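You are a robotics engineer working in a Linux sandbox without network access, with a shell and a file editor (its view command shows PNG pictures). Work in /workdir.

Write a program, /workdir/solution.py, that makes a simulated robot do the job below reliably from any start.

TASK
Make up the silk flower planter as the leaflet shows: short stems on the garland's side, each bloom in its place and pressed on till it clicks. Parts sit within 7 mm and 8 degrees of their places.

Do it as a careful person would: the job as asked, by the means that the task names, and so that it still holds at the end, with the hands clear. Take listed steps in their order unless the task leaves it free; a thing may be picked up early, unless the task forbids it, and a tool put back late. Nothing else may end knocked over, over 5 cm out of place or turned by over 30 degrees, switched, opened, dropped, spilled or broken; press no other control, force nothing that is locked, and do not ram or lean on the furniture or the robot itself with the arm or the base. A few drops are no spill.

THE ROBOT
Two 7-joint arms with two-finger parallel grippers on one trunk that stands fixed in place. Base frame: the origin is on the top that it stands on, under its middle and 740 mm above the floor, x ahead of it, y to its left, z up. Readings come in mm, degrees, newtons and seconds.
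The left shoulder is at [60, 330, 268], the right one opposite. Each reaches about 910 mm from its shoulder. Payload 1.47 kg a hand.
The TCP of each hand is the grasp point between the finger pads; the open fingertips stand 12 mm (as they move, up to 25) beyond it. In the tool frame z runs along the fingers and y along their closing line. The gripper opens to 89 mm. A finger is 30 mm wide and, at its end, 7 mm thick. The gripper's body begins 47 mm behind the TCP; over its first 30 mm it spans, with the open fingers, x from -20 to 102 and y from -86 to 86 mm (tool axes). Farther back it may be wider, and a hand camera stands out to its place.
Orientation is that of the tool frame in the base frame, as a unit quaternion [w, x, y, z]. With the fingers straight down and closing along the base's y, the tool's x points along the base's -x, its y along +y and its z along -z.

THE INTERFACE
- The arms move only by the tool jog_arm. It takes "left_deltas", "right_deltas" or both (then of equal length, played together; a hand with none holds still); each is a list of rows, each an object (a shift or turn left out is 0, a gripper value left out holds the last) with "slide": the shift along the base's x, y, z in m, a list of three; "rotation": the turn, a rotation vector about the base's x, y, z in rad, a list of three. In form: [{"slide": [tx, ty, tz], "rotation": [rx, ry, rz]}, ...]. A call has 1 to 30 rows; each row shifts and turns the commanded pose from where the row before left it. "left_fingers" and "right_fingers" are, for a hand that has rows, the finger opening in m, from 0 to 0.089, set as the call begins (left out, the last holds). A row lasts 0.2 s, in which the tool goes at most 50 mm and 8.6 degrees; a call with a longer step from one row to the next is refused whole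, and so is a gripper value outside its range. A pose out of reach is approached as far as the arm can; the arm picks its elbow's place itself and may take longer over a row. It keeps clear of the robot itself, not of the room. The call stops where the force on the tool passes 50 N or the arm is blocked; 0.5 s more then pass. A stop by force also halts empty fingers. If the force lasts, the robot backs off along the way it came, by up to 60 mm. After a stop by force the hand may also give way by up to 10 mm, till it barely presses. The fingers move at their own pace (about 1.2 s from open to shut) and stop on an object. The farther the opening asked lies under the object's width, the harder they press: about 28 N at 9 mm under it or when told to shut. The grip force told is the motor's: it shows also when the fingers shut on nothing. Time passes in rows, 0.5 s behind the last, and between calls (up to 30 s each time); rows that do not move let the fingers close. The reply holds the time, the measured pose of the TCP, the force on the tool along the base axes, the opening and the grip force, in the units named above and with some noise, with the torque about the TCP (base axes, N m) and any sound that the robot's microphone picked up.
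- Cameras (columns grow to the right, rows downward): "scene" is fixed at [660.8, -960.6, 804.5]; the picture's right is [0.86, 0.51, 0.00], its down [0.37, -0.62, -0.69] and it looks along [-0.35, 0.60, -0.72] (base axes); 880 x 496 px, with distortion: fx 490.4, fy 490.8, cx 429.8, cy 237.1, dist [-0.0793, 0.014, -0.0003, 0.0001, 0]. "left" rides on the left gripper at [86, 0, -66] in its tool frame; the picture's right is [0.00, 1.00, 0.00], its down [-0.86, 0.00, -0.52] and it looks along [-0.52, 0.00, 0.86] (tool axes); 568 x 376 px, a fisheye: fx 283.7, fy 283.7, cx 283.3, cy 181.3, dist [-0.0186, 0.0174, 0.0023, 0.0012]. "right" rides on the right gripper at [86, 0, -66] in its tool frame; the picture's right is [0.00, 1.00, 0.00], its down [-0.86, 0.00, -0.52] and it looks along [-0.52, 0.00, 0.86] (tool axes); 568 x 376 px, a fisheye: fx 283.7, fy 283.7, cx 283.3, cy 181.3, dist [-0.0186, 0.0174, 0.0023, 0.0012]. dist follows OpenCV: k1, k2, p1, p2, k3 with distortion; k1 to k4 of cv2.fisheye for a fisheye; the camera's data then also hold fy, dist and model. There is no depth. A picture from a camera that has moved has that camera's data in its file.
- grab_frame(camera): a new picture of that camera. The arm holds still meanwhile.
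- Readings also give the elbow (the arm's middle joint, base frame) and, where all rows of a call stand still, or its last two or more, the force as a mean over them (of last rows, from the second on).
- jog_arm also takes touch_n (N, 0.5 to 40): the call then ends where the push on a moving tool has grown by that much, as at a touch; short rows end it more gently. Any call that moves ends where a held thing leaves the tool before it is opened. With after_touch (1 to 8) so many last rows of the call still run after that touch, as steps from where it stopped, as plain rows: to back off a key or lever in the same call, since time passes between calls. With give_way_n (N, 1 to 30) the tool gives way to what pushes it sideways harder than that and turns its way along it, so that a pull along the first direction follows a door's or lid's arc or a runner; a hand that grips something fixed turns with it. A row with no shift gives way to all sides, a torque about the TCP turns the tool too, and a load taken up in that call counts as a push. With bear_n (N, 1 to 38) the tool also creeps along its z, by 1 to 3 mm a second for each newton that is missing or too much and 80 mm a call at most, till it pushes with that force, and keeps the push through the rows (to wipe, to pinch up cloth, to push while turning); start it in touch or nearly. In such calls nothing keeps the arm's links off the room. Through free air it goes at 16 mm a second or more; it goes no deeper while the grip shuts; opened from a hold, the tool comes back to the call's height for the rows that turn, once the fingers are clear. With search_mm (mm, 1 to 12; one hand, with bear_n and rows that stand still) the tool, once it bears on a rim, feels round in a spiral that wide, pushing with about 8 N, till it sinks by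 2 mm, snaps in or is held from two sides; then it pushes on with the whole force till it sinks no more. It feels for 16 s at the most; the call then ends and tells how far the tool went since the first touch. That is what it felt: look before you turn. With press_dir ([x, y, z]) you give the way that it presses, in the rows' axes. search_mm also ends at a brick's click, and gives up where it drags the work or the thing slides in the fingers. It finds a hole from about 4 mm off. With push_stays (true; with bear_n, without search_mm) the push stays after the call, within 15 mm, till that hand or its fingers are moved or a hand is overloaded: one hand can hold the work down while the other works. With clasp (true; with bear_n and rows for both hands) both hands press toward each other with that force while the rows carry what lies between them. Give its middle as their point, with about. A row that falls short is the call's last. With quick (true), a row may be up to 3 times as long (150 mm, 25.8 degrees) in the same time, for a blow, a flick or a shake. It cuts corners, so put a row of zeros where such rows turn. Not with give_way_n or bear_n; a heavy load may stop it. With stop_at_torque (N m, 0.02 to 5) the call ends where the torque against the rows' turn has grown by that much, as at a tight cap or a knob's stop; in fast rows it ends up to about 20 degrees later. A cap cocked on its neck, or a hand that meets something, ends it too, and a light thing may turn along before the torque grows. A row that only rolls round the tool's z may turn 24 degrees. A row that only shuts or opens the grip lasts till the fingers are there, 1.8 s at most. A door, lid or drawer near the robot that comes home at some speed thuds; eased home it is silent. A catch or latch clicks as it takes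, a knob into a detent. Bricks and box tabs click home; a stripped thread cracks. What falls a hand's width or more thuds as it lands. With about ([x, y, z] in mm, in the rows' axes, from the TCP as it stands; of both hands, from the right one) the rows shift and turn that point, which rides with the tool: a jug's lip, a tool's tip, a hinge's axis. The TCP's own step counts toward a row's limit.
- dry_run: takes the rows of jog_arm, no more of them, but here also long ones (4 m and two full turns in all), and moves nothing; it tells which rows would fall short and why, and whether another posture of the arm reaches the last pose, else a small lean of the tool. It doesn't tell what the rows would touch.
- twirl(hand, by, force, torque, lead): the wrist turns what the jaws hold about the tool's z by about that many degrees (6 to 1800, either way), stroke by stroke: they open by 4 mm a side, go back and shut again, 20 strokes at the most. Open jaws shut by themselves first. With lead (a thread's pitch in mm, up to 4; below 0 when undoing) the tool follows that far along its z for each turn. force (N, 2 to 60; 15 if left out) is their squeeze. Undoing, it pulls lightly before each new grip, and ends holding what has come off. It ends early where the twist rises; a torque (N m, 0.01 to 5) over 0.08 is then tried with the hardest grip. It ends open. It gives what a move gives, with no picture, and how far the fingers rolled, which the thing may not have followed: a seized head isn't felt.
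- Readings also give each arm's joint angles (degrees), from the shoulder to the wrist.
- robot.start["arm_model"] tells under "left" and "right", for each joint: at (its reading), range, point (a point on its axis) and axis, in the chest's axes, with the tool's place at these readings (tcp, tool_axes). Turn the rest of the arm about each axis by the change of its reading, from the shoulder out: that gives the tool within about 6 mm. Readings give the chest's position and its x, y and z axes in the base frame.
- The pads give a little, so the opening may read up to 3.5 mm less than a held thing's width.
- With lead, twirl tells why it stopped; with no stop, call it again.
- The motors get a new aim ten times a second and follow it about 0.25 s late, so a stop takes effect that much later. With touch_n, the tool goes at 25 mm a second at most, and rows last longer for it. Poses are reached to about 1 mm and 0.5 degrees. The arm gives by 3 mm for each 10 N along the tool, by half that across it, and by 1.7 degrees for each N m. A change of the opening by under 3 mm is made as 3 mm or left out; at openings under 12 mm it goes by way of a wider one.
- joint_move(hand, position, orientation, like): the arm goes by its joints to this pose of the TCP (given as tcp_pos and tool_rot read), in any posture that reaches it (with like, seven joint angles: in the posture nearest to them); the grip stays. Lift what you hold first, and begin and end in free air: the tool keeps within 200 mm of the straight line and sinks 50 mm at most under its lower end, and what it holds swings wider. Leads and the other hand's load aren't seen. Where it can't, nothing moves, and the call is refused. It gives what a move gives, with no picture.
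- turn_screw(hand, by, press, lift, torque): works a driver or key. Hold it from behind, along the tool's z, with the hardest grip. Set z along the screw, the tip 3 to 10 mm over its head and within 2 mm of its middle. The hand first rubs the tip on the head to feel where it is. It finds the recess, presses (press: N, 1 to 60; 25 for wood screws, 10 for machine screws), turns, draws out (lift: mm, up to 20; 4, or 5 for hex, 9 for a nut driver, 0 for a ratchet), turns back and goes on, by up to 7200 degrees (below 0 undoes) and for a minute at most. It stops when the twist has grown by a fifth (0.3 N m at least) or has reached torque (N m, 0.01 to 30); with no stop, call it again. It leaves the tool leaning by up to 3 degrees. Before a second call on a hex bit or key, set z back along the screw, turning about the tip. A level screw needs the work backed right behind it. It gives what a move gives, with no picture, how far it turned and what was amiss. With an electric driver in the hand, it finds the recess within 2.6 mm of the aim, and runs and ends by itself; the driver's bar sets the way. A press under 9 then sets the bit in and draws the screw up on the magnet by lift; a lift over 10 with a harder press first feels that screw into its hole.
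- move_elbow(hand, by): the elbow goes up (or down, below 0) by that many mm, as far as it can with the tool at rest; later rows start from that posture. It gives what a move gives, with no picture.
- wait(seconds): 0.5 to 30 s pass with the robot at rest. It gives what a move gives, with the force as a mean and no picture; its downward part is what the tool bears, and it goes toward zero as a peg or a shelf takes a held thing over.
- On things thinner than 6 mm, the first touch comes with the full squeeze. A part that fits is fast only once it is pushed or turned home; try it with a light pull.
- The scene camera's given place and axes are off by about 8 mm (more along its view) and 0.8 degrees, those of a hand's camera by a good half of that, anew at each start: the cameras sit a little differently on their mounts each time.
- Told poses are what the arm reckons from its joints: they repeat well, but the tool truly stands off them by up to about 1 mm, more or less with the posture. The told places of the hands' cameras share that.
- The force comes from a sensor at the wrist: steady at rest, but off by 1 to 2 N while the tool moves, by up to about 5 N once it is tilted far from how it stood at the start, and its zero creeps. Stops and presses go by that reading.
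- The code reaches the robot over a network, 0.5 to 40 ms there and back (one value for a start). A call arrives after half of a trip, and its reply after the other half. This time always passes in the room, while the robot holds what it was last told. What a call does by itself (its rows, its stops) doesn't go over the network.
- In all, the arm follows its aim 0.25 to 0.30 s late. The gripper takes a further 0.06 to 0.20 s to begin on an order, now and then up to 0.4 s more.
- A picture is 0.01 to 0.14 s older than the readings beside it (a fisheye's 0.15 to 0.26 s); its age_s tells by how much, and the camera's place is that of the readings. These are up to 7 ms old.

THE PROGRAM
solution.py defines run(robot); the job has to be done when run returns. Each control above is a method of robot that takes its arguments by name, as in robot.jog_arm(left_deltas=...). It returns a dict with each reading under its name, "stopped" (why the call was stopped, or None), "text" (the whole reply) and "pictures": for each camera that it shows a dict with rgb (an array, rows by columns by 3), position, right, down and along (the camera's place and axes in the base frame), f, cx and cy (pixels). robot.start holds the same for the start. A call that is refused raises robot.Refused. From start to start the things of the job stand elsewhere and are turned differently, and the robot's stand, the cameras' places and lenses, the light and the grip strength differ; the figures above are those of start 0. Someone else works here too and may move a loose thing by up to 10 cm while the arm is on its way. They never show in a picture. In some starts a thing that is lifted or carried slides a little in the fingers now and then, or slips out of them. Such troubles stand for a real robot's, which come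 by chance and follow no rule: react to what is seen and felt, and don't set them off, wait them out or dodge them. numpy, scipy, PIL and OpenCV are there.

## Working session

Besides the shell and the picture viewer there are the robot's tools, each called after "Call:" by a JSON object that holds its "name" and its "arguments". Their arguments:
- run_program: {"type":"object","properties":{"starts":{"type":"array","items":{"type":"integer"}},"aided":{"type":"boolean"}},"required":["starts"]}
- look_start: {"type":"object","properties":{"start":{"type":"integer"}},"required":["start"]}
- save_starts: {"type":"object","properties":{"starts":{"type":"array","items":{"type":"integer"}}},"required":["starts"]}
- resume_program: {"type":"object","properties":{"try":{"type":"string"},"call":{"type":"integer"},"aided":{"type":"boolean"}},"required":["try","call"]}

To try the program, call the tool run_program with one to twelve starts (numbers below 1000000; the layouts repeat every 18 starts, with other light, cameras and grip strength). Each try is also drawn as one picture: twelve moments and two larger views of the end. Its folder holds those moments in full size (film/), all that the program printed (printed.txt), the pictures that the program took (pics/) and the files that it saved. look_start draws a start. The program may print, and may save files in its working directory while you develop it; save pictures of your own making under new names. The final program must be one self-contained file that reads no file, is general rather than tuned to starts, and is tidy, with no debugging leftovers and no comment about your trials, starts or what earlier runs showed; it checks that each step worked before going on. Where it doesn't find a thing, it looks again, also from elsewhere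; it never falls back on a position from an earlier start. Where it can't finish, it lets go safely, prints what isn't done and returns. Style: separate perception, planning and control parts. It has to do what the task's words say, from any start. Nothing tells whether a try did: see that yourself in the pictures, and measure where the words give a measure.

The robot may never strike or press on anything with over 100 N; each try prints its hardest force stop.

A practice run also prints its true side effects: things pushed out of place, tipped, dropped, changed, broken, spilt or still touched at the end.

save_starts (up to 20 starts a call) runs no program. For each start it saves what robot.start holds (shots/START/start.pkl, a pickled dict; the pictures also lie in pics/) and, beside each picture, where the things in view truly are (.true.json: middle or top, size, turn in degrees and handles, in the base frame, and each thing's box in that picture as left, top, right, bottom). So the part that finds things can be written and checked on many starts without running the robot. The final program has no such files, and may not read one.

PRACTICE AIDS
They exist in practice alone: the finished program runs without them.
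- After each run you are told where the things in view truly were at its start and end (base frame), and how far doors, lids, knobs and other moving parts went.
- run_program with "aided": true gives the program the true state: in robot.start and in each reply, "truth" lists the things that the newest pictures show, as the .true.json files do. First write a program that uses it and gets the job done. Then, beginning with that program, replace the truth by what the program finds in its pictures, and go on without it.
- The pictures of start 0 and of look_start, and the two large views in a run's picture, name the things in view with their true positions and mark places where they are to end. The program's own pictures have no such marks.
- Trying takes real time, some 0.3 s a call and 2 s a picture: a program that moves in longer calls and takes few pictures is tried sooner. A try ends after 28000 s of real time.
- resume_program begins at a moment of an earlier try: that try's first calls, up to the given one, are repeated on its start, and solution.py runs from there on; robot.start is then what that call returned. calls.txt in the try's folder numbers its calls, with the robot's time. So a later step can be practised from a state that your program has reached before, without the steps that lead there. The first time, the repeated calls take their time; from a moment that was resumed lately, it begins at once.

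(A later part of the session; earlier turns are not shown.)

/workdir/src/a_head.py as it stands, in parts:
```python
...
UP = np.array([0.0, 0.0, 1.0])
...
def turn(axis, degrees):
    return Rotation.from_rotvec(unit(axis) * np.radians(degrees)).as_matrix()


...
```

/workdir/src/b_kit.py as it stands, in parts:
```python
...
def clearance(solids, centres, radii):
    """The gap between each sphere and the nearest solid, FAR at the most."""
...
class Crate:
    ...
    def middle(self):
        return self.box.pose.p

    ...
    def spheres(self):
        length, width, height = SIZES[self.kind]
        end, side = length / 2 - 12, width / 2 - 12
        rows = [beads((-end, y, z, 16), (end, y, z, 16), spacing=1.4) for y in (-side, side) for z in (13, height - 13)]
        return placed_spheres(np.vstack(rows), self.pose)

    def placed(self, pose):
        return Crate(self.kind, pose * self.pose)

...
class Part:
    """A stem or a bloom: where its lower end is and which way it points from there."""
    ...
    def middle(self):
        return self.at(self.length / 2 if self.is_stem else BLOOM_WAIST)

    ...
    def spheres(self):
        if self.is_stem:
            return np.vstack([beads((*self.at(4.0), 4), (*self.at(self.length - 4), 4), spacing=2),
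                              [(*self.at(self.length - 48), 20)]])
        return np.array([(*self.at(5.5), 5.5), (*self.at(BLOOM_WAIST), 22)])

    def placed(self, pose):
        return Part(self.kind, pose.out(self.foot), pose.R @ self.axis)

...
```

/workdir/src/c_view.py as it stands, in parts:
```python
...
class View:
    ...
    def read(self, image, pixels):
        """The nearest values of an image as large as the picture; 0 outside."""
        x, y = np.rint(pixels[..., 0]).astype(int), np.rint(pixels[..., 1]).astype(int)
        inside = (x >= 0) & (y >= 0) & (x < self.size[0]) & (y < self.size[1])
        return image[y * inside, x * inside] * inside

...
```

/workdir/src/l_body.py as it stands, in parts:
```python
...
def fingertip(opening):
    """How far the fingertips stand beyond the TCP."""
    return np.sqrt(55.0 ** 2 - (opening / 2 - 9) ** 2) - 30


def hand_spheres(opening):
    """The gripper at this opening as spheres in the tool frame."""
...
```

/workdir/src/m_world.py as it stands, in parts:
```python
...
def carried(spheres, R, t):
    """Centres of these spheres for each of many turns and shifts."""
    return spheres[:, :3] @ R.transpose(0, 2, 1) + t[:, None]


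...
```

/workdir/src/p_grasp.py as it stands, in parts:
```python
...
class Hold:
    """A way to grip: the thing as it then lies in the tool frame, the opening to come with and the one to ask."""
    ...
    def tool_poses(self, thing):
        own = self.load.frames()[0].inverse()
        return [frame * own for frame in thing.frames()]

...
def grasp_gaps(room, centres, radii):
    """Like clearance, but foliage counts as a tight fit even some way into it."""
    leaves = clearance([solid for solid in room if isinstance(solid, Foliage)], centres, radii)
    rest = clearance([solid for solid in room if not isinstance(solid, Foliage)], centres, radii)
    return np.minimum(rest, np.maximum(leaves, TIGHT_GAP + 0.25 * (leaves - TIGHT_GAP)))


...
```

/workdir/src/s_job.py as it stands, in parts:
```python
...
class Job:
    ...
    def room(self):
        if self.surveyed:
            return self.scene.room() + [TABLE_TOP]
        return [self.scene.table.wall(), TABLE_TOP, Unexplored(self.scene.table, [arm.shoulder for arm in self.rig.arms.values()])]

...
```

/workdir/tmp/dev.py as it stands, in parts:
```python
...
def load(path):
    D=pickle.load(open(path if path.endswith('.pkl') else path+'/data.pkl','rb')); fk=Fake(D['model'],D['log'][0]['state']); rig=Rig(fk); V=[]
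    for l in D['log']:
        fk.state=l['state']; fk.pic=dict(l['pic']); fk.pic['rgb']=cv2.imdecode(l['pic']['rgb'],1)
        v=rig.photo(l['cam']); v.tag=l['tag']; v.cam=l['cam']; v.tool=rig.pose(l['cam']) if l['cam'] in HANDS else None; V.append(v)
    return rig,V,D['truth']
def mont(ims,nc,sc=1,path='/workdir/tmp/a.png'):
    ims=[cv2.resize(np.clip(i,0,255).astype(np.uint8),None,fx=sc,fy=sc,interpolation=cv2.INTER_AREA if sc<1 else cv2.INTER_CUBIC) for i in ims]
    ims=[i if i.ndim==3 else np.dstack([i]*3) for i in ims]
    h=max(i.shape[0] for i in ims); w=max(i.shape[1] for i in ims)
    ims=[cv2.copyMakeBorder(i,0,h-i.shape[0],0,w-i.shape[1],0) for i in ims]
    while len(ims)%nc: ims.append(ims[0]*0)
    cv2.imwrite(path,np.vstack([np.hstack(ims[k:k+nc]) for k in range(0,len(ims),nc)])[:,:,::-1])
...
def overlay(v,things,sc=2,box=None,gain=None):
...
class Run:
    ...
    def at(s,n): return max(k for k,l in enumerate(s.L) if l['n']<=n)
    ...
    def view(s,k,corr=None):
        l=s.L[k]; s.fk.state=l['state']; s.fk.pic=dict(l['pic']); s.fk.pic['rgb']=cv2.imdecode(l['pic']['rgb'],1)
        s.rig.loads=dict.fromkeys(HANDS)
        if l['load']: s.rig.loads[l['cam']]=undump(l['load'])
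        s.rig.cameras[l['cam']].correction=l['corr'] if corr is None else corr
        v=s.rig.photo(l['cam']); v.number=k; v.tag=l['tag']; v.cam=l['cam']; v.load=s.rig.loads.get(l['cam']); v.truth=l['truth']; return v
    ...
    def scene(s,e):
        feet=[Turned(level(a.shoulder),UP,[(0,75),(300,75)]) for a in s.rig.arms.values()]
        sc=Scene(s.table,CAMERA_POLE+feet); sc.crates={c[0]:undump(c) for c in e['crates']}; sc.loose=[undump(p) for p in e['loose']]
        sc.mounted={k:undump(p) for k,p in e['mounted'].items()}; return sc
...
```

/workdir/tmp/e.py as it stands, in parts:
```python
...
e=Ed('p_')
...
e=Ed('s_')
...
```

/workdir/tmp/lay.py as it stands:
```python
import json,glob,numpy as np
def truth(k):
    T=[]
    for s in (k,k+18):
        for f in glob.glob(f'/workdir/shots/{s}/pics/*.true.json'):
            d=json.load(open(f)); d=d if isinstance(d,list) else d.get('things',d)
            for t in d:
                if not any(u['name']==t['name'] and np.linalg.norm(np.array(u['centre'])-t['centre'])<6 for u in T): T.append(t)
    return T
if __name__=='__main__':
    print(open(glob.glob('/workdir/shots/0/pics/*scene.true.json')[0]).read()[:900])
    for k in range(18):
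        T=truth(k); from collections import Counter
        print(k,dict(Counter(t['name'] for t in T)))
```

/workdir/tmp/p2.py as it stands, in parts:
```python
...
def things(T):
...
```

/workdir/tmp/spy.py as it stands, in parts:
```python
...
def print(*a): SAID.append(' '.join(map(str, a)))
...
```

```bash
cd /workdir && cat tmp/p2.py tmp/dev.py tmp/spy.py tmp/tr.sh tmp/ed.py
```

```text
exec(open('/workdir/tmp/dev.py').read()); exec(open('/workdir/tmp/lay.py').read().split("if __name")[0])
SG=int(os.environ.get('SG',1))
def things(T):
    out={}; parts=[]; cols=['red','yellow','white','red','purple','yellow']
    for t in T:
        c=np.array(t['centre'],float); n=t['name']
        if 'leaflet' in n: out['leaflet']=Crate('leaflet',upright(level(c),t['yaw'])*Pose((0,-96,0)))
        elif n.endswith(' stem'):
            p=tpart(t)
            if t['tilt']>45:
                amb=t['tilt'] in ((86,69,91,93) if p.kind=='long' else (83,69,91)); y=t['yaw']+amb*(145 if t['tilt']==69 else SG*88); tl=np.radians(t['tilt']-0.5)
                p.axis=heading(y)*np.sin(tl)+UP*np.cos(tl); p.foot=c+UP*(1.5 if amb else 4)-p.axis*p.length/2
            parts.append(p)
        elif n=='silk bloom': p=tpart(t); p.kind=cols.pop(); parts.append(p)
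        else: k=n.split()[-1]; out[k]=Crate(k,upright(level(c),t['yaw']))
    return out,parts
def setup(k):
    global shown
    st=pickle.load(open(f'/workdir/shots/{k}/start.pkl','rb')); fk=Fake(st['arm_model'],st); fk.state=st; fk.pic=st['pictures']['scene']; fk.Refused=KeyError
    job=Job(fk); rig=job.rig; feet=[Turned(level(a.shoulder),UP,[(0,75),(300,75)]) for a in rig.arms.values()]
    sc=job.scene=Scene(find_table(rig.photo('scene')),CAMERA_POLE+feet); sc.crates,sc.loose=things(truth(k)); job.surveyed=True
    shown=lambda views,points,*a,**k: np.full((1,*points.shape[:-1]),TABLE,np.uint8)
    return job,rig,sc
if __name__=='__main__':
  for k in map(int,sys.argv[1:] or range(18)):
    job,rig,sc=setup(k); out=[]; t0=time.time()
    for _ in range(22):
        if not sc.open_steps(): break
        step=sc.open_steps()[0]; shoulder=rig.arms[job.nearest_hand()].shoulder
        hole=max(step,key=lambda h:norm(sc.place(h,step[h]).middle-shoulder)); place=sc.place(hole,step[hole])
        try: p=job.planner().next_move(step[hole],place)
        except Trouble as e: out.append(f'FAIL {step[hole]} '+str([x.middle.round() for x in sc.loose if x.kind==step[hole]])); sc.mount(hole,place); sc.remove([x for x in sc.loose if x.kind==step[hole]][0]); continue
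        far='' if p.hand==job.nearest_hand() else '*'
        out.append(f"{'' if p.mounting else 'STAGE-'}{p.thing.kind[0]}{far}{p.cost:.0f}"+(f"({p.hold.cost:.0f},{p.pick.cost:.0f},{p.put.cost:.0f})" if p.cost>110 else ''))
        sc.remove(p.thing)
        if p.mounting and hole is not None: sc.mount(hole,place)
        else: sc.add(p.place)
    print(k,' '.join(out),f'{time.time()-t0:.0f}s',flush=True)
import sys,pickle,glob,time,os
SRC=sorted(glob.glob('/workdir/src/*.py'))
for f in SRC: exec(compile(open(f).read(),f,'exec'))
np.set_printoptions(suppress=True,precision=2,linewidth=200)
class Fake:
    def __init__(s,model,state): s.start=dict(state,arm_model=model)
    def wait(s,seconds): return s.state
    def grab_frame(s,camera): return {'pictures':{camera:s.pic}}
def load(path):
    D=pickle.load(open(path if path.endswith('.pkl') else path+'/data.pkl','rb')); fk=Fake(D['model'],D['log'][0]['state']); rig=Rig(fk); V=[]
    for l in D['log']:
        fk.state=l['state']; fk.pic=dict(l['pic']); fk.pic['rgb']=cv2.imdecode(l['pic']['rgb'],1)
        v=rig.photo(l['cam']); v.tag=l['tag']; v.cam=l['cam']; v.tool=rig.pose(l['cam']) if l['cam'] in HANDS else None; V.append(v)
    return rig,V,D['truth']
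def mont(ims,nc,sc=1,path='/workdir/tmp/a.png'):
    ims=[cv2.resize(np.clip(i,0,255).astype(np.uint8),None,fx=sc,fy=sc,interpolation=cv2.INTER_AREA if sc<1 else cv2.INTER_CUBIC) for i in ims]
    ims=[i if i.ndim==3 else np.dstack([i]*3) for i in ims]
    h=max(i.shape[0] for i in ims); w=max(i.shape[1] for i in ims)
    ims=[cv2.copyMakeBorder(i,0,h-i.shape[0],0,w-i.shape[1],0) for i in ims]
    while len(ims)%nc: ims.append(ims[0]*0)
    cv2.imwrite(path,np.vstack([np.hstack(ims[k:k+nc]) for k in range(0,len(ims),nc)])[:,:,::-1])
def tpart(t):
    ax=heading(t['yaw'])*np.sin(np.radians(t['tilt']))+UP*np.cos(np.radians(t['tilt']))
    kind=t['name'].split()[0]; p=Part(kind,np.zeros(3),ax); c=np.array(t['centre'],float)
    if p.is_stem and t['tilt']>45: c=c+3*UP
    p.foot=c-ax*p.length/2; return p
PAL=np.zeros((256,3)); 
for b,c in ((TABLE,(110,150,200)),(WHITE,(255,255,255)),(WOOD,(220,160,90)),(OLIVE,(130,160,40)),(GREEN,(0,130,30)),(RED,(230,0,0)),(YELLOW,(255,240,0)),(PURPLE,(150,0,220))): PAL[b]=c
RUNS=['014_start0','015_start7','015_start5','015_start9','015_start12','015_start13','015_start14']
def calibrated(r):
    rig,V,T=load('/workdir/runs/'+r); table=find_table(V[0]); S=[v for v in V if v.tag=='survey']
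    for v in S: v.renew()
    h=find_crate('holder',S,table,least=0.5); C=[v for v in V if v.tag in('survey','calib')]
    for reach in (18,5):
        for cam in [rig.cameras[k] for k in HANDS if k!=V[1].cam]+[V[1].camera]: h,n=fit_holes(h,[v for v in C if v.camera is cam],[cam],reach)
        for v in V: v.renew()
    return rig,V,T,table,h

def report(found,T,name):
    left=[t for t in T if t['name'].endswith(name)]; seen=[]
    for t in left:
        if all(norm(np.array(t['centre'])-u['centre'])>3 for u in seen): seen.append(t)
    for p in found:
        c=p.at(p.length/2); t=min(seen,key=lambda t:norm(c-tpart(t).at(tpart(t).length/2))) if seen else None
        if t is None or norm(c-t['centre'])>25: print('    EXTRA',p.kind,c,getattr(p,'dbg','')); continue
        q=tpart(t); seen.remove(t); e=c-q.at(q.length/2); a=angle_between(p.axis,q.axis)
        if p.is_stem and t['tilt'] in ((86,69,91,93) if q.kind=='long' else (83,)): a=abs(p.lean-t['tilt'])
        bad=(p.is_stem and (p.kind!=q.kind or a>4)) or norm(e)>7.5
        print('    BAD' if bad else '    ok ',p.kind,q.kind,'tilt',t['tilt'],e.round(1),round(a,1),getattr(p,'dbg',''))
    for t in seen: print('    MISSED',t['name'],t['centre'],t['tilt'])
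def overlay(v,things,sc=2,box=None,gain=None):
    im=v.rgb*(gain or min(2.2,235/np.percentile(v.rgb,98)))
    im=cv2.resize(np.clip(im,0,255).astype(np.uint8),None,fx=sc,fy=sc,interpolation=cv2.INTER_CUBIC)
    for t in things:
        P,N,k=silhouette(v.pose.p,[s.corners() for s,_,_ in t.pieces()],4 if isinstance(t,Crate) else 1.5)
        for x,y in (v.pixels(P)+0.5)*sc-0.5:
            if 0<=x<im.shape[1]-1 and 0<=y<im.shape[0]-1: im[int(y+.5),int(x+.5)]=(255,0,255)
    if box is not None:
        c=((v.pixels(box[0])+.5)*sc).astype(int); h=box[1]; im=cv2.copyMakeBorder(im,2*h,2*h,2*h,2*h,0); c=np.clip(c,-h,[im.shape[1]-3*h,im.shape[0]-3*h])
        im=im[c[1]+h:c[1]+3*h,c[0]+h:c[0]+3*h]
    return im

def undump(d):
    return Crate(d[0],Pose(d[1],d[2])) if d[0] in SIZES or d[0]=='leaflet' else Part(*d)
class Run:
    def __init__(s,name):
        s.D=D=pickle.load(open(glob.glob('/workdir/runs/'+name+'/data.pkl')[0],'rb')); s.L=D['log']; s.E=D['events']
        s.fk=Fake(D['model'],s.L[0]['state']); s.rig=Rig(s.fk); t=D['table']; s.table=Table(Pose(t[0],t[1]),t[2],t[3]); s.cache={}
        for k,l in enumerate(s.L):
            if len(s.rig.cameras[l['cam']].table_tints)<7: s.view(k)
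        s.cache={}
    def at(s,n): return max(k for k,l in enumerate(s.L) if l['n']<=n)
    def corr(s,k,cam):
        return next((l['corr'] for l in s.L[k:] if l['cam']==cam),None)
    def view(s,k,corr=None):
        l=s.L[k]; s.fk.state=l['state']; s.fk.pic=dict(l['pic']); s.fk.pic['rgb']=cv2.imdecode(l['pic']['rgb'],1)
        s.rig.loads=dict.fromkeys(HANDS)
        if l['load']: s.rig.loads[l['cam']]=undump(l['load'])
        s.rig.cameras[l['cam']].correction=l['corr'] if corr is None else corr
        v=s.rig.photo(l['cam']); v.number=k; v.tag=l['tag']; v.cam=l['cam']; v.load=s.rig.loads.get(l['cam']); v.truth=l['truth']; return v
    def views(s,ks,last=None):
        last=max(ks)+1 if last is None else last
        def c(k):
            x=s.corr(last,s.L[k]['cam']); return [l['corr'] for l in s.L if l['cam']==s.L[k]['cam']][-1] if x is None else x
        return [s.view(k,c(k)) for k in ks]
    def event(s,what,n): return [e for e in s.E if e['what']==what and e['n']<=n][-1]
    def scene(s,e):
        feet=[Turned(level(a.shoulder),UP,[(0,75),(300,75)]) for a in s.rig.arms.values()]
        sc=Scene(s.table,CAMERA_POLE+feet); sc.crates={c[0]:undump(c) for c in e['crates']}; sc.loose=[undump(p) for p in e['loose']]
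        sc.mounted={k:undump(p) for k,p in e['mounted'].items()}; return sc
def zoom(v,things,at,h=150,sc=2,gain=None): return overlay(v,things,sc,(at,h),gain)


# ---------------------------------------------------------------- dev only
import time, traceback, pickle
np.set_printoptions(suppress=True, precision=1, linewidth=200)
LOG = []; MOVES = []; FEELS = []
def say(*a):
    _print(f"[{SPY.n:3d} {SPY.t:4.0f}s c{time.process_time():3.0f}]", *a, file=OUT)
import io, builtins
OUT = io.StringIO(); _print = builtins.print; SAID = []
def print(*a): SAID.append(' '.join(map(str, a)))
def tpart(t):
    ax = heading(t['yaw']) * np.sin(np.radians(t['tilt'])) + UP * np.cos(np.radians(t['tilt']))
    kind = t['name'].split()[0]; p = Part(kind, np.zeros(3), ax); c = np.array(t['centre'], float)
    if p.is_stem and t['tilt'] > 45: c = c + 3 * UP
    p.foot = c - ax * p.length / 2
    return p
def vs(thing):
    T = SPY.truth
    if not T: return ''
    if isinstance(thing, Crate):
        ts = [t for t in T if thing.kind in t['name'] and ('leaflet' in t['name']) == (thing.kind == 'leaflet')]
        if not ts: return 'no truth'
        t = ts[0]
        return f"err {thing.middle - t['centre']} yaw {(bearing(thing.pose.R[:, 0]) - t['yaw'] + 90) % 180 - 90:.2f} tilt {angle_between(thing.pose.R[:, 2], UP):.1f}/{t.get('tilt')}"
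    ts = [t for t in T if t['name'].endswith('stem' if thing.is_stem else 'bloom')]
    if not ts: return 'no truth'
    c = thing.at(thing.length / 2)
    q = min((tpart(t) for t in ts), key=lambda q: norm(q.at(q.length / 2) - c))
    return f"err mid {c - q.at(q.length / 2)} foot {thing.foot - q.foot} tip {thing.tip - q.tip} lean {thing.lean:.1f}/{q.lean:.0f}"
class Spy:
    def __init__(s, r):
        s.r = r; s.start = r.start; s.Refused = r.Refused; s.truth = r.start.get('truth'); s.n = 0; s.d = r.start; s.t = 0; s.verbose = False; s.pics = 0
    def note(s, k, ok):
        load = s.job.rig.loads[k['hand']]
        MOVES.append(dict(n=s.n, hand=k['hand'], ok=ok, like=k['like'], q={h: s.d[h + '_joint angles'] for h in HANDS}, load=load and dump(load), width=s.d[k['hand'] + '_grip_width']))
    def __getattr__(s, n):
        def f(**k):
            try: d = getattr(s.r, n)(**k)
            except s.Refused as e:
                say('REFUSED', n, str(e)[:60], np.round(k.get('like', 0)), np.array(s.d[k['hand'] + '_joint angles'])); s.note(k, False); raise
            if n == 'joint_move': s.note(k, True)
            s.d = {**s.d, **d}; s.n += 1; s.t = d.get('time_s', s.t)
            if n == 'grab_frame':
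                s.truth = d.get('truth'); s.last = d['pictures'][k['camera']]; s.pics += 1
            if n == 'joint_move':
                dv = np.abs(np.array(d[k['hand'] + '_joint angles']) - k['like']).max()
                if dv > 25: say('dev', round(dv), np.round(k['like']), d[k['hand'] + '_joint angles'])
            heard = [l for l in d.get('text', '').splitlines() if 'heard' in l]
            if n == 'jog_arm' and (s.verbose or d.get('stopped') or heard):
                h = 'left' if 'left_deltas' in k else 'right'
                say('   jog', len(k[h + '_deltas']), np.array(d[h + '_tcp_pos']), 'F', np.array(d[h + '_force']), 'w', d[h + '_grip_width'], d[h + '_grip_force'], (d.get('stopped') or '')[:70], heard or '')
            elif d.get('stopped') or heard: say('  ', n, d.get('stopped'), heard)
            return d
        return f
def wrap(cls, name, after=None, before=None):
    orig = getattr(cls, name)
    def f(self, *a, **k):
        if before: before(self, *a, **k)
        r = orig(self, *a, **k)
        if after: after(self, r, *a, **k)
        return r
    setattr(cls, name, f)
def _photo(rig, v, cam):
    pic = dict(SPY.last); pic['rgb'] = cv2.imencode('.jpg', np.asarray(pic['rgb']), [1, 97])[1]
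    v.number = len(LOG)
    LOG.append(dict(cam=cam, tag=traceback.extract_stack()[-4].name, n=SPY.n, pic=pic, truth=SPY.truth, corr=rig.cameras[cam].correction.copy(),
                    load=rig.loads.get(cam) and dump(rig.loads[cam]), state={k: x for k, x in rig.state.items() if k not in ('pictures', 'truth')}))
def dump(t):
    return (t.kind, t.pose.p, t.pose.R) if isinstance(t, Crate) else (t.kind, t.foot, t.axis)
wrap(Rig, 'photo', _photo)
EVENTS = []
def event(what, scene, **k):
    EVENTS.append(dict(what=what, n=SPY.n, pics=len(LOG), crates=[dump(c) for c in scene.crates.values()], loose=[dump(p) for p in scene.loose],
                       mounted={key: dump(p) for key, p in scene.mounted.items()}, **k))
def _stock(sc, r, views):
    event('stock', sc, views=[v.number for v in views])
    say('stock', len(views), 'views; unseen', sc.unseen(), '|', ' '.join(f"{t.kind}{t.middle.round().astype(int).tolist()}".replace(' ', '') for t in sc.things()))
wrap(Scene, 'take_stock', _stock)
wrap(Job, 'calibrate', lambda j, r, v: say('calib', j.hand, j.rig.cameras[j.hand].correction.round(2).tolist(), j.hand in j.calibrated))
wrap(Job, 'find_garland', lambda j, r: say('garland', j.scene.garland_known, round(bearing(j.scene.holder.pose.R[:, 0]))))
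def plan_text(p):
    return f"{p.hand} {p.thing.kind} {p.thing.middle} -> {p.place.middle} mount {p.mounting} cost {p.hold.cost:.0f}+{p.pick.cost:.0f}+{p.put.cost:.0f} open {p.hold.opening}"
wrap(Planner, 'next_move', lambda s, p, *a: say('PLAN', plan_text(p)), lambda s, kind, place: event('plan', s.scene, kind=kind, place=dump(place)))
wrap(Scene, 'restudy', lambda s, r, t, v: say('restudy', r.kind, 'moved', r.middle - t.middle, vs(r)), lambda s, t, v: event('restudy', s, thing=dump(t), views=[x.number for x in v]))
wrap(Scene, 'restudy_holder', lambda s, r, v: say('holder', vs(s.holder)))
wrap(Scene, 'restudy_stem', lambda s, r, h, v: say('stem', h, vs(s.standing(h, stem_for(h)))), lambda s, h, v: event('restudy_stem', s, hole=h, views=[x.number for x in v]))
wrap(Job, 'check_stem', lambda j, r, h, v: say('stem stands', h, vs(j.scene.standing(h, stem_for(h)))), lambda j, h, v: event('check_stem', j.scene, hole=h))
wrap(Job, 'pick', lambda j, p, *a: say('picked', p and plan_text(p), 'w', j.rig.opening(j.hand)))
def _pre(j, v): j._was = j.rig.loads[j.hand]
def _post(j, r, v):
    now = j.rig.loads[j.hand]
    d = f"dfoot {now.foot - j._was.foot} dang {angle_between(now.axis, j._was.axis):.1f}" if isinstance(now, Part) else f"d {now.pose.p - j._was.pose.p} {now.pose.gap(j._was.pose)[1]:.1f}"
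    say('load', d, '|', vs(now.placed(v.tool)))
wrap(Job, 'check_load', _post, _pre)
def _feel(rig, r, hand, goal, touch, creep=0):
    P = rig.pose(hand); FEELS.append((SPY.n, bool(rig.state['stopped']), P.p - goal.p, np.degrees(Rotation.from_matrix(P.R @ goal.R.T).as_rotvec())))
wrap(Rig, 'feel', _feel)
def _on(j, *a, **k): SPY.verbose = True
def _off(j, *a, **k): SPY.verbose = False
wrap(Job, 'probe', None, _on); wrap(Job, 'enter_planter', None, _on); wrap(Job, 'let_go', None, _off); wrap(Job, 'recover', None, _off); wrap(Job, 'grip', _off, _on)
_init = Trouble.__init__
def _trouble(self, *a):
    _init(self, *a); say('TROUBLE', a[0], [f.name for f in traceback.extract_stack()[-6:-1] if f.name != 'f'])
Trouble.__init__ = _trouble
Job.MOST_TROUBLES = 4
def run(robot):
    global SPY
    SPY = Spy(robot); job = SPY.job = Job(SPY)
    try: job.run()
    except Exception as e:
        traceback.print_exc(file=OUT); SAID.append('CRASH ' + repr(e))
    say('end; pictures', SPY.pics)
    open('log.txt', 'w').write(OUT.getvalue()); _print(' | '.join(SAID)[-420:])
    t = job.scene.table
    pickle.dump(dict(log=LOG, events=EVENTS, moves=MOVES, feels=FEELS, model=robot.start['arm_model'], table=(t.frame.p, t.frame.R, t.low, t.high), truth=[]), open('data.pkl', 'wb'))
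#!/bin/bash
# troubles with context
for d in runs/$1_start*; do echo "== $d"; grep -B${2:-2} "TROUBLE\|Traceback\|Error" $d/log.txt | grep -v "^--\|stock" | cut -c1-${3:-210}; done
class Ed:
    def __init__(s,name):
        import glob; s.p=glob.glob('/workdir/src/'+name+'*.py')[0] if '/' not in name else '/workdir/'+name; s.s=open(s.p).read()
    def rep(s,a,b):
        assert s.s.count(a)==1,(s.s.count(a),a); s.s=s.s.replace(a,b); s.save(); return s
    def between(s,a,b,new):
        assert s.s.count(a)==1,(s.s.count(a),a); i=s.s.index(a); j=s.s.index(b,i+1) if b else len(s.s); s.s=s.s[:i]+new+s.s[j:]; s.save(); return s
    def save(s): open(s.p,'w').write(s.s)
```

```bash
cd /workdir && cat > tmp/q.py <<'E'
exec(open('/workdir/tmp/dev.py').read())
for r in ('020_start2','020_start10'):
    R=Run(r); e=[e for e in R.E if e['what']=='plan'][-1]; sc=R.scene(e)
    stems=[p for p in sc.loose if p.kind=='long']; print(r,[ (p.foot,p.tip) for p in stems])
    st=stems[0]; room=sc.room([st])
    print('  all',[(t.kind,t.middle.round()) for t in sc.things()])
    for along in (8,16,24,32,40,50,64,76,90,103,160,170):
      row=[]
      for op in (26,17,13):
        best=-99;bt=None
        for slant in (90,-90):
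          for bite in (3.3,2.5):
            axis=turn((0,1,0),slant)@-UP
            hold=Hold(Part('long',np.array([0,0,fingertip(7)-bite])-along*axis,axis),op,0,0)
            sp=hand_spheres(op); goals=hold.tool_poses(st)
            c=carried(sp,np.array([g.R for g in goals]),np.array([g.p for g in goals]))
            tb=(c[...,2]-sp[:,3]).min(1); gp=grasp_gaps(room,c,sp[:,3]).min(1)
            m=np.minimum(tb,gp); k=m.argmax()
            if m[k]>best: best=m[k]; bt=(round(tb[k],1),round(gp[k],1),bite)
        row.append(bt)
      print('  ',along,row)
    sp=st.spheres(); print('  load gaps',clearance(room,sp[:,:3]+34*UP,sp[:,3]).round(0), clearance(room,sp[:,:3],sp[:,3]).round(0))
E
python3 tmp/q.py
```

```text
020_start2 [(array([ 337.63, -177.2 ,    3.37]), array([243.09, -25.77,  16.52]))]
  all [('holder', array([ 324., -327.,   39.])), ('leaflet', array([ 592., -104.,  132.])), ('planter', array([ 325., -326.,   26.])), ('block', array([ 201., -103.,   18.])), ('board', array([ 648., -457.,    5.])), ('short', array([119.,  37.,  16.])), ('short', array([ 105., -200.,   17.])), ('short', array([296.,   9.,  16.])), ('long', array([ 290., -101.,   10.])), ('red', array([ 601., -469.,   37.])), ('red', array([ 492., -349.,   27.])), ('white', array([ 631., -368.,   27.])), ('yellow', array([ 374., -433.,   27.])), ('yellow', array([ 756., -437.,   25.])), ('purple', array([ 550., -590.,   26.])), ('long', array([ 376., -287.,  115.])), ('long', array([ 324., -353.,  114.]))]
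   8 [(np.float64(0.2), np.float64(10.2), 2.5), (np.float64(0.1), np.float64(10.2), 2.5), (np.float64(0.1), np.float64(10.2), 2.5)]
   16 [(np.float64(0.8), np.float64(10.8), 2.5), (np.float64(0.7), np.float64(10.8), 2.5), (np.float64(0.7), np.float64(10.8), 2.5)]
   24 [(np.float64(1.4), np.float64(11.4), 2.5), (np.float64(1.3), np.float64(11.4), 2.5), (np.float64(1.3), np.float64(11.4), 2.5)]
   32 [(np.float64(2.0), np.float64(12.0), 2.5), (np.float64(1.8), np.float64(12.0), 2.5), (np.float64(1.9), np.float64(12.0), 2.5)]
   40 [(np.float64(2.6), np.float64(5.8), 2.5), (np.float64(2.4), np.float64(6.8), 2.5), (np.float64(2.5), np.float64(7.2), 2.5)]
   50 [(np.float64(-1.6), np.float64(-3.6), 2.5), (np.float64(-2.3), np.float64(-2.5), 2.5), (np.float64(-1.4), np.float64(-2.1), 2.5)]
   64 [(np.float64(-6.8), np.float64(-8.0), 2.5), (np.float64(-4.2), np.float64(-4.7), 2.5), (np.float64(-3.0), np.float64(-3.3), 2.5)]
   76 [(np.float64(-7.6), np.float64(-6.7), 2.5), (np.float64(-4.6), np.float64(-3.6), 2.5), (np.float64(-2.1), np.float64(-3.0), 2.5)]
   90 [(np.float64(-6.6), np.float64(-6.4), 2.5), (np.float64(-3.5), np.float64(-3.4), 2.5), (np.float64(-2.1), np.float64(-1.9), 2.5)]
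   103 [(np.float64(-4.0), np.float64(-4.9), 2.5), (np.float64(-1.4), np.float64(-1.5), 2.5), (np.float64(-0.1), np.float64(0.1), 2.5)]
   160 [(np.float64(6.5), np.float64(4.6), 2.5), (np.float64(7.5), np.float64(8.9), 2.5), (np.float64(9.7), np.float64(8.9), 2.5)]
   170 [(np.float64(7.2), np.float64(6.8), 2.5), (np.float64(10.1), np.float64(9.2), 2.5), (np.float64(10.4), np.float64(11.1), 2.5)]
  load gaps [43. 45. 41. 34. 26. 19. 12.  7.  5.  7.  9. 11. 12. 14. 16. 18. 19. 21. 23. 25. 27. 28. 30.  4.] [43. 45. 41. 34. 26. 19. 11.  5.  3.  5.  6.  8. 10. 12. 13. 15. 17. 18. 20. 22. 24. 25. 26.  1.]
020_start10 [(array([626.04, 344.91,   1.41]), array([449.25, 320.68,  15.48]))]
  all [('holder', array([340., 268.,  39.])), ('leaflet', array([623.,  86., 132.])), ('planter', array([341., 268.,  26.])), ('block', array([534., 435.,  18.])), ('board', array([162.,  67.,   5.])), ('short', array([317., 447.,  17.])), ('short', array([482., 594.,  16.])), ('long', array([538., 333.,   8.])), ('short', array([702., 391.,   9.])), ('red', array([329.,  36.,  26.])), ('red', array([95.,  3., 36.])), ('white', array([263., 335.,  27.])), ('yellow', array([184.,  60.,  36.])), ('yellow', array([238., -15.,  26.])), ('purple', array([ 88., 164.,  27.])), ('long', array([397., 300., 114.])), ('long', array([335., 242., 115.]))]
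   8 [(np.float64(-1.8), np.float64(40.2), 2.5), (np.float64(-1.9), np.float64(41.1), 2.5), (np.float64(-1.9), np.float64(41.5), 2.5)]
   16 [(np.float64(-1.1), np.float64(36.6), 2.5), (np.float64(-1.3), np.float64(38.2), 2.5), (np.float64(-1.2), np.float64(38.6), 2.5)]
   24 [(np.float64(-0.5), np.float64(33.2), 2.5), (np.float64(-0.7), np.float64(35.2), 2.5), (np.float64(-0.6), np.float64(36.0), 2.5)]
   32 [(np.float64(0.1), np.float64(29.8), 2.5), (np.float64(-0.0), np.float64(31.9), 2.5), (np.float64(0.0), np.float64(32.8), 2.5)]
   40 [(np.float64(0.7), np.float64(25.4), 2.5), (np.float64(0.6), np.float64(28.7), 2.5), (np.float64(0.7), np.float64(29.7), 2.5)]
   50 [(np.float64(1.5), np.float64(20.1), 2.5), (np.float64(1.4), np.float64(23.3), 2.5), (np.float64(1.4), np.float64(24.8), 2.5)]
   64 [(np.float64(2.6), np.float64(13.3), 2.5), (np.float64(2.5), np.float64(16.3), 2.5), (np.float64(2.5), np.float64(17.7), 2.5)]
   76 [(np.float64(3.6), np.float64(6.0), 2.5), (np.float64(3.4), np.float64(9.6), 2.5), (np.float64(3.5), np.float64(11.2), 2.5)]
   90 [(np.float64(-0.2), np.float64(-2.2), 2.5), (np.float64(4.5), np.float64(1.1), 2.5), (np.float64(4.6), np.float64(2.7), 2.5)]
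   103 [(np.float64(-5.5), np.float64(-5.8), 2.5), (np.float64(-2.9), np.float64(-3.2), 2.5), (np.float64(-1.6), np.float64(-1.9), 2.5)]
   160 [(np.float64(-4.1), np.float64(-5.1), 2.5), (np.float64(-0.6), np.float64(-3.6), 2.5), (np.float64(-2.7), np.float64(-3.1), 2.5)]
   170 [(np.float64(-2.5), np.float64(-5.9), 3.3), (np.float64(0.1), np.float64(-5.8), 2.5), (np.float64(2.6), np.float64(-5.9), 2.5)]
  load gaps [45. 45. 45. 45. 45. 45. 42. 38. 33. 29. 24. 20. 15. 11.  8. 10. 14. 20. 19. 14.  9.  4. -0.  0.] [45. 45. 45. 45. 45. 45. 42. 38. 33. 28. 23. 19. 14.  9.  5.  6. 12. 18. 19. 14.  9.  4. -0. -2.]
```

```bash
cd /workdir && awk -F'[][ ]+' '$2>=135 && $2<=215' runs/020_start2/log.txt | cut -c1-200 | head -90
```

```text
[139  208s c 21] load dfoot [-2.4  0.1  1.5] dang 2.0 | err mid [-0.6 -0.6  1. ] foot [-31.6  -1.6  -3.3] tip [30.4  0.5  5.3] lean 2.2/18
[140  209s c 21]    jog 1 [ 394.  -284.5  159.3] F [ 0.8 -0.1  0.1] w 6.1 26.9  
[141  211s c 21]    jog 9 [ 393.9 -284.6  154.6] F [ 0.6 -0.2  1. ] w 6.1 26.8 stopped in row 6 (right hand): the force on the tool changed by as muc 
[142  212s c 21]    jog 1 [ 393.8 -284.5  158.9] F [ 0.8 -0.2 -0.1] w 6.1 27.2  
[143  212s c 21]    jog 1 [ 391.  -284.7  158.8] F [ 0.8 -0.1  0.2] w 6.1 27.4  
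[144  214s c 21]    jog 9 [ 390.2 -284.6  154.7] F [ 0.4 -0.3  1.3] w 6.1 26.5 stopped in row 7 (right hand): the force on the tool changed by as muc 
[145  215s c 21]    jog 1 [ 390.4 -284.6  158.7] F [ 0.8 -0.1  0.1] w 6.1 27.0  
[146  216s c 21]    jog 1 [ 397.8 -283.8  159. ] F [ 0.7 -0.3 -0.1] w 6.1 27.6  
[147  218s c 21]    jog 9 [ 397.6 -283.2  154.4] F [ 0.9 -0.3  1.1] w 6.1 26.3 stopped in row 7 (right hand): the force on the tool changed by as muc 
[148  219s c 21]    jog 1 [ 397.  -283.1  159.1] F [ 0.6 -0.2 -0.1] w 6.1 27.5  
[149  219s c 21]    jog 1 [ 393.3 -287.9  159.1] F [0.8 0.2 0.1] w 6.1 26.9  
[150  221s c 21]    jog 9 [ 392.6 -286.8  154.6] F [ 0.9 -0.3  0.6] w 6.1 27.2 stopped in row 7 (right hand): the force on the tool changed by as muc 
[151  222s c 21]    jog 1 [ 392.4 -287.   158.9] F [ 0.8 -0.1  0. ] w 6.1 26.9  
[152  223s c 21]    jog 1 [ 395.6 -281.   158.4] F [0.4 0.1 0. ] w 6.1 26.7  
[153  224s c 21]    jog 8 [ 396.2 -281.1  154.6] F [ 0.6 -0.3  0.9] w 6.1 27.6 stopped in row 6 (right hand): the force on the tool changed by as muc 
[154  225s c 21]    jog 1 [ 395.8 -281.1  158.9] F [ 1.  -0.3  0. ] w 6.1 26.8  
[155  226s c 21]    jog 1 [ 395.7 -286.7  158.8] F [0.9 0.3 0.1] w 6.1 26.8  
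[156  228s c 21]    jog 9 [ 396.6 -286.7  154.6] F [1.1 0.1 0.7] w 6.1 27.2 stopped in row 7 (right hand): the force on the tool changed by as muc 
[157  229s c 21]    jog 1 [ 396.1 -286.9  158.7] F [ 0.9 -0.1  0.2] w 6.1 27.0  
[158  230s c 21]    jog 1 [ 392.6 -280.8  158.7] F [ 1.  -0.4  0.3] w 6.1 27.3  
[159  231s c 21]    jog 9 [ 391.7 -281.7  154.4] F [ 0.4 -0.4  1.2] w 6.1 27.4 stopped in row 7 (right hand): the force on the tool changed by as muc 
[160  232s c 21]    jog 1 [ 391.8 -281.6  159.2] F [ 0.6 -0.3 -0.1] w 6.1 26.5  
[161  233s c 21]    jog 1 [ 389.6 -287.7  159.1] F [ 0.8 -0.2 -0.1] w 6.1 27.3  
[162  235s c 21]    jog 9 [ 389.5 -287.7  154.5] F [ 0.5 -0.5  0.8] w 6.1 27.2 stopped in row 7 (right hand): the force on the tool changed by as muc 
[163  236s c 21]    jog 1 [ 389.4 -287.3  158.5] F [ 0.8  0.  -0.1] w 6.1 27.3  
[164  237s c 21]    jog 1 [ 399.3 -281.2  159.2] F [ 0.8 -0.2  0.2] w 6.1 27.2  
[165  239s c 21]    jog 9 [ 398.7 -280.5  154.6] F [0.9 0.1 0.3] w 6.1 27.2 stopped in row 7 (right hand): the force on the tool changed by as muc 
[166  239s c 21]    jog 1 [ 398.7 -280.4  158.6] F [ 0.6 -0.2 -0.1] w 6.1 27.4  
[167  240s c 21]    jog 1 [ 388.3 -281.7  159. ] F [0.7 0.1 0.3] w 6.1 26.7  
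[168  242s c 21]    jog 9 [ 388.9 -282.3  154.5] F [ 0.7 -0.3  0.9] w 6.1 26.7 stopped in row 7 (right hand): the force on the tool changed by as muc 
[169  243s c 21]    jog 1 [ 388.5 -282.   158.9] F [ 0.5 -0.3  0. ] w 6.1 27.1  
[170  244s c 21]    jog 1 [ 400.  -287.   158.7] F [ 0.5 -0.1  0.3] w 6.1 26.7  
[171  246s c 21]    jog 9 [ 400.2 -286.   154.5] F [ 0.7 -0.4  1.2] w 6.1 26.9 stopped in row 7 (right hand): the force on the tool changed by as muc 
[172  247s c 21]    jog 1 [ 399.5 -286.1  159. ] F [ 0.8 -0.2  0.3] w 6.1 26.8  
[173  248s c 21]    jog 1 [ 394.9 -290.4  159.1] F [ 0.6 -1.   0.2] w 6.1 26.5  
[174  249s c 21]    jog 9 [ 395.2 -289.9  154.5] F [0.8 0.  0.9] w 6.1 26.6 stopped in row 7 (right hand): the force on the tool changed by as muc 
[175  250s c 21]    jog 1 [ 395.2 -290.   158.8] F [ 1.  -0.3  0.2] w 6.1 27.0  
[176  251s c 21]    jog 1 [ 392.6 -278.4  159. ] F [ 1.  -0.3  0. ] w 6.1 26.9  
[177  253s c 21]    jog 9 [ 393.3 -278.6  154.4] F [ 0.8 -0.1  0.9] w 6.1 27.6 stopped in row 7 (right hand): the force on the tool changed by as muc 
[178  254s c 21]    jog 1 [ 393.3 -278.7  159.2] F [1.1 0.  0.2] w 6.1 27.5  
[179  255s c 21]    jog 1 [ 387.1 -284.2  159.1] F [ 1.1 -0.4  0.2] w 6.1 26.6  
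[180  256s c 21]    jog 9 [ 387.2 -284.4  154.5] F [ 0.7 -0.1  0.7] w 6.1 27.3 stopped in row 7 (right hand): the force on the tool changed by as muc 
[181  257s c 21]    jog 1 [ 386.9 -284.5  158.7] F [ 0.5 -0.2  0.3] w 6.1 27.7  
[182  258s c 21]    jog 1 [ 401.  -283.3  158.9] F [ 0.7 -0.5  0.2] w 6.1 26.6  
[183  260s c 21]    jog 9 [ 401.5 -283.4  154.5] F [ 0.5 -0.3  0.9] w 6.1 27.2 stopped in row 7 (right hand): the force on the tool changed by as muc 
[184  261s c 21]    jog 1 [ 401.3 -283.5  159. ] F [ 1.  -0.4 -0.1] w 6.1 26.6  
[184  261s c 21] TROUBLE the long stem does not go in ['run', 'advance', 'plant_stem', 'probe']
[190  273s c 21] load dfoot [-0.8  0.3  2.1] dang 1.5 | err mid [-0.6  0.7 -3.9] foot [23.5  1.6 17.9] tip [-24.7  -0.2 -25.6] lean 81.5/67
[191  274s c 21]    jog 8 [ 471.2 -487.1   47.8] F [ 0.9 -0.2 -0.1] w 6.1 27.1 stopped in row 2 (right hand): the force on the tool changed by as muc 
[191  274s c 21] TROUBLE the long stem sticks 16 mm above its place ['run', 'recover', 'set_down', 'sink']
[196  284s c 22] load dfoot [-9.  -0.4  0.4] dang 5.3 | err mid [-2.6  4.7 -1.6] foot [25.5  5.2 10.5] tip [-30.6   4.3 -13.8] lean 77.1/69
[197  286s c 22]    jog 8 [ 472.7 -551.    37.8] F [ 0.8 -0.2  0.2] w 6.1 27.1 stopped in row 6 (right hand): the force on the tool changed by as muc 
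```

```bash
cd /workdir && awk -F'[][ ]+' '$2>=115 && $2<=139' runs/020_start2/log.txt | cut -c1-200; cat > tmp/q.py <<'E'
exec(open('/workdir/tmp/dev.py').read())
R=Run('020_start2'); k=R.at(139); ims=[]
for j in (k-3,k-2,k-1,k):
    v=R.view(j); print(j,v.tag,R.L[j]['n'])
    ims.append(overlay(v,[v.load.placed(v.tool)] if v.load else [],sc=1.5))
mont(ims,2)
E
python3 tmp/q.py; cat src/d_fit.py | sed -n 1,110p
```

```text
[118  175s c 19] restudy long moved [0.5 0.2 0.7] err mid [-1.2 -0.5  0.8] foot [-1.4 -0.2  0.2] tip [-0.9 -0.9  1.4] lean 82.6/83
[124  187s c 21]    jog 9 [ 193.7 -262.5   32.9] F [ 1.3 -0.6  0.3] w 25.6 0.1  
[125  189s c 21]    jog 1 [ 193.6 -262.5   32.9] F [ 1.1 -0.5  0.2] w 6.1 26.9  
[127  194s c 21] picked right long [ 197.8 -258.5   14.8] -> [ 375.8 -286.3  114.5] mount True cost 12+25+10 open 26 w 6.1
[134  201s c 21] load dfoot [-3.6  0.4  0.8] dang 2.2 | err mid [-0.9 -1.4 -0.6] foot [23.2  1.8 12.2] tip [-25.   -4.6 -13.4] lean 37.8/21
[134  201s c 21] holder err [-0.3 -0.6  0.2] yaw 0.28 tilt 0.0/0
[139  208s c 21] load dfoot [-2.4  0.1  1.5] dang 2.0 | err mid [-0.6 -0.6  1. ] foot [-31.6  -1.6  -3.3] tip [30.4  0.5  5.3] lean 2.2/18
29 f 123
30 plant_stem 131
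31 plant_stem 134
32 plant_stem 139
RANGE = 640.0


def shown(views, points, walls=(), grow=0):
    """The colour classes that each view shows at the points, and within so many pixels of them."""
    table = np.zeros((len(views), *points.shape[:-1]), np.uint8)
    for row, view in zip(table, views):
        classes = view.classes
        for axis in (0, 1):
            classes = np.bitwise_or.reduce([np.roll(classes, by, axis) for by in range(-grow, grow + 1)])
        row[...] = view.read(classes * (view.classes > 0), view.pixels(points)) * (norm(points - view.pose.p) < RANGE)
        if walls:
            row[row > 0] *= ~view.behind(points[row > 0], walls)
    return table


def votes(classes, colours, against=BACKGROUND):
    """For each point, how many views show one of the colours there and how many show that it isn't."""
    return (classes & colours > 0).sum(0), ((classes & colours == 0) & (classes & against > 0)).sum(0)


def silhouette(eye, pieces, spacing):
    """Points along the joint outline of convex pieces (each given by its corners) as seen from the eye,
    the ways that lead out of it there, and the number of each point's piece."""
    middle = np.vstack(pieces).mean(0)
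    frame = Pose(eye, axes_from(middle - eye, (0.48, 0.6, 0.64)))
    if min(frame.into(corners)[:, 2].min() for corners in pieces) < 10:
        return np.zeros((0, 3)), np.zeros((0, 3)), np.zeros(0, int)

    def flattened(points):
        local = frame.into(points)
        return local[:, :2] / local[:, 2:] * norm(middle - eye)

    rows, rims = [], []
    for number, corners in enumerate(pieces):
        flat = flattened(corners)
        ring = cv2.convexHull(flat.astype(np.float32), returnPoints=False)[:, 0]
        ring = np.append(ring, ring[0])
        travelled = np.concatenate([[0], np.cumsum(norm(np.diff(flat[ring], axis=0)) + 1e-6)])
        at = np.interp(np.arange(spacing / 2, travelled[-1], spacing), travelled, np.arange(len(ring)))
        a, b = corners[ring[at.astype(int)]], corners[ring[at.astype(int) + 1]]
        rows.append(np.column_stack([a + (at % 1)[:, None] * (b - a), b - a, np.full(len(at), number)]))
        rims.append(flat[ring])
    rows = np.vstack(rows)
    points, numbers = rows[:, :3], rows[:, 6].astype(int)
    normals = unit(np.cross(rows[:, 3:6], points - eye))
    beside, outer = flattened(points + 1.5 * normals), np.ones(len(points), bool)
    for rim in rims:
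        run, offset = np.diff(rim, axis=0), beside[:, None] - rim[:-1]
        outer &= np.any(run[:, 0] * offset[..., 1] < run[:, 1] * offset[..., 0], 1)
    return points[outer], normals[outer], numbers[outer]


def edges(view, points, normals, colours, reach):
    """How far out along the normals the colours end (nan where they don't), and the size of a pixel there."""
    pixel = norm(points - view.pose.p) / view.focal[0]
    half = int(min(2 * reach / pixel.min(), 60)) + 7
    offsets = np.arange(-half, half + 1) * pixel[:, None] / 2
    pixels = view.pixels(points[:, None] + offsets[..., None] * normals[:, None])
    classes = view.read(view.classes, pixels)
    inside = classes & colours[:, None] > 0
    outside = (classes > 0) & ~inside
    k = np.arange(3, 2 * half - 4)
    ends = inside[:, k] & inside[:, k - 2] & ~inside[:, k + 1] & outside[:, k + 2] & outside[:, k + 4]
    at = k[np.argmin(np.where(ends, np.abs(k - half), np.inf), 1)]
    rows = np.arange(len(points))[:, None]
    profile = view.colours(pixels[rows, at[:, None] + np.arange(-3, 5)])
    contrast = profile[:, :1] - profile[:, -1:]
    share = ((profile - profile[:, -1:]) * contrast).sum(-1) / ((contrast ** 2).sum(-1) + 1e-6)
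    found = offsets[rows[:, 0], at] + (np.clip(share, 0, 1).sum(1) - 3.5) * pixel / 2
    return np.where(ends.any(1), found, np.nan), pixel


def outline_offsets(thing, views, walls, reach):
    """Rows of point, normal, offset of the edge found there, and its uncertainty, over all outlines in view."""
    solids, colours, exactness = zip(*thing.pieces())
    pieces, colours, exactness = [solid.corners() for solid in solids], np.array(colours), np.array(exactness)
    probes = np.vstack([corners[::max(len(corners) // 8, 1)] for corners in pieces] + [thing.middle])
    rows = [np.zeros((0, 8))]
    for view in views:
        if norm(thing.middle - view.pose.p) > RANGE or not view.read(view.classes, view.pixels(probes)).any():
            continue
        spacing = 8.0 if isinstance(thing, Crate) else min(norm(thing.middle - view.pose.p) / 75, 2.5)
        points, normals, numbers = silhouette(view.pose.p, pieces, spacing)
        clear = ~view.behind(points, walls)
        for out in (-1.5, 2.5):
            clear &= view.read(view.classes, view.pixels(points + out * normals)) > 0
        if clear.any():
            points, normals, numbers = points[clear], normals[clear], numbers[clear]
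            offsets, pixel = edges(view, points, normals, colours[numbers], reach)
            rows.append(np.column_stack([points, normals, offsets, np.hypot(exactness[numbers], 0.5 * pixel)]))
    return np.vstack(rows)


ON_TABLE = (20, 20, 1e-3, 1e-3, 1e-3, 10)
ANYHOW = (10, 10, 10, 15, 15, 15)
CAMERA_DOUBT = (4, 4, 8, 0.5, 0.5, 0.5)


def fit(thing, views, walls=(), doubt=ANYHOW, pivot=None, reaches=(8, 5, 3, 2)):
    """The thing moved till its outlines meet the edges in the pictures, and the share of them that then do.

    Its place is in doubt by so many mm and degrees along and about the pivot's axes. Blur may make it look
    thicker or thinner all round, which is fitted along with them."""
    pivot = pivot or Pose(thing.middle)
    prior = np.diag(1.0 / np.square([*doubt, 0.3]))
    moved, share = np.zeros(7), 0.0
    for reach in reaches:
        now = pivot.nudged(moved[:6])
        rows = outline_offsets(thing.placed(now * pivot.inverse()), views, walls, reach)
```

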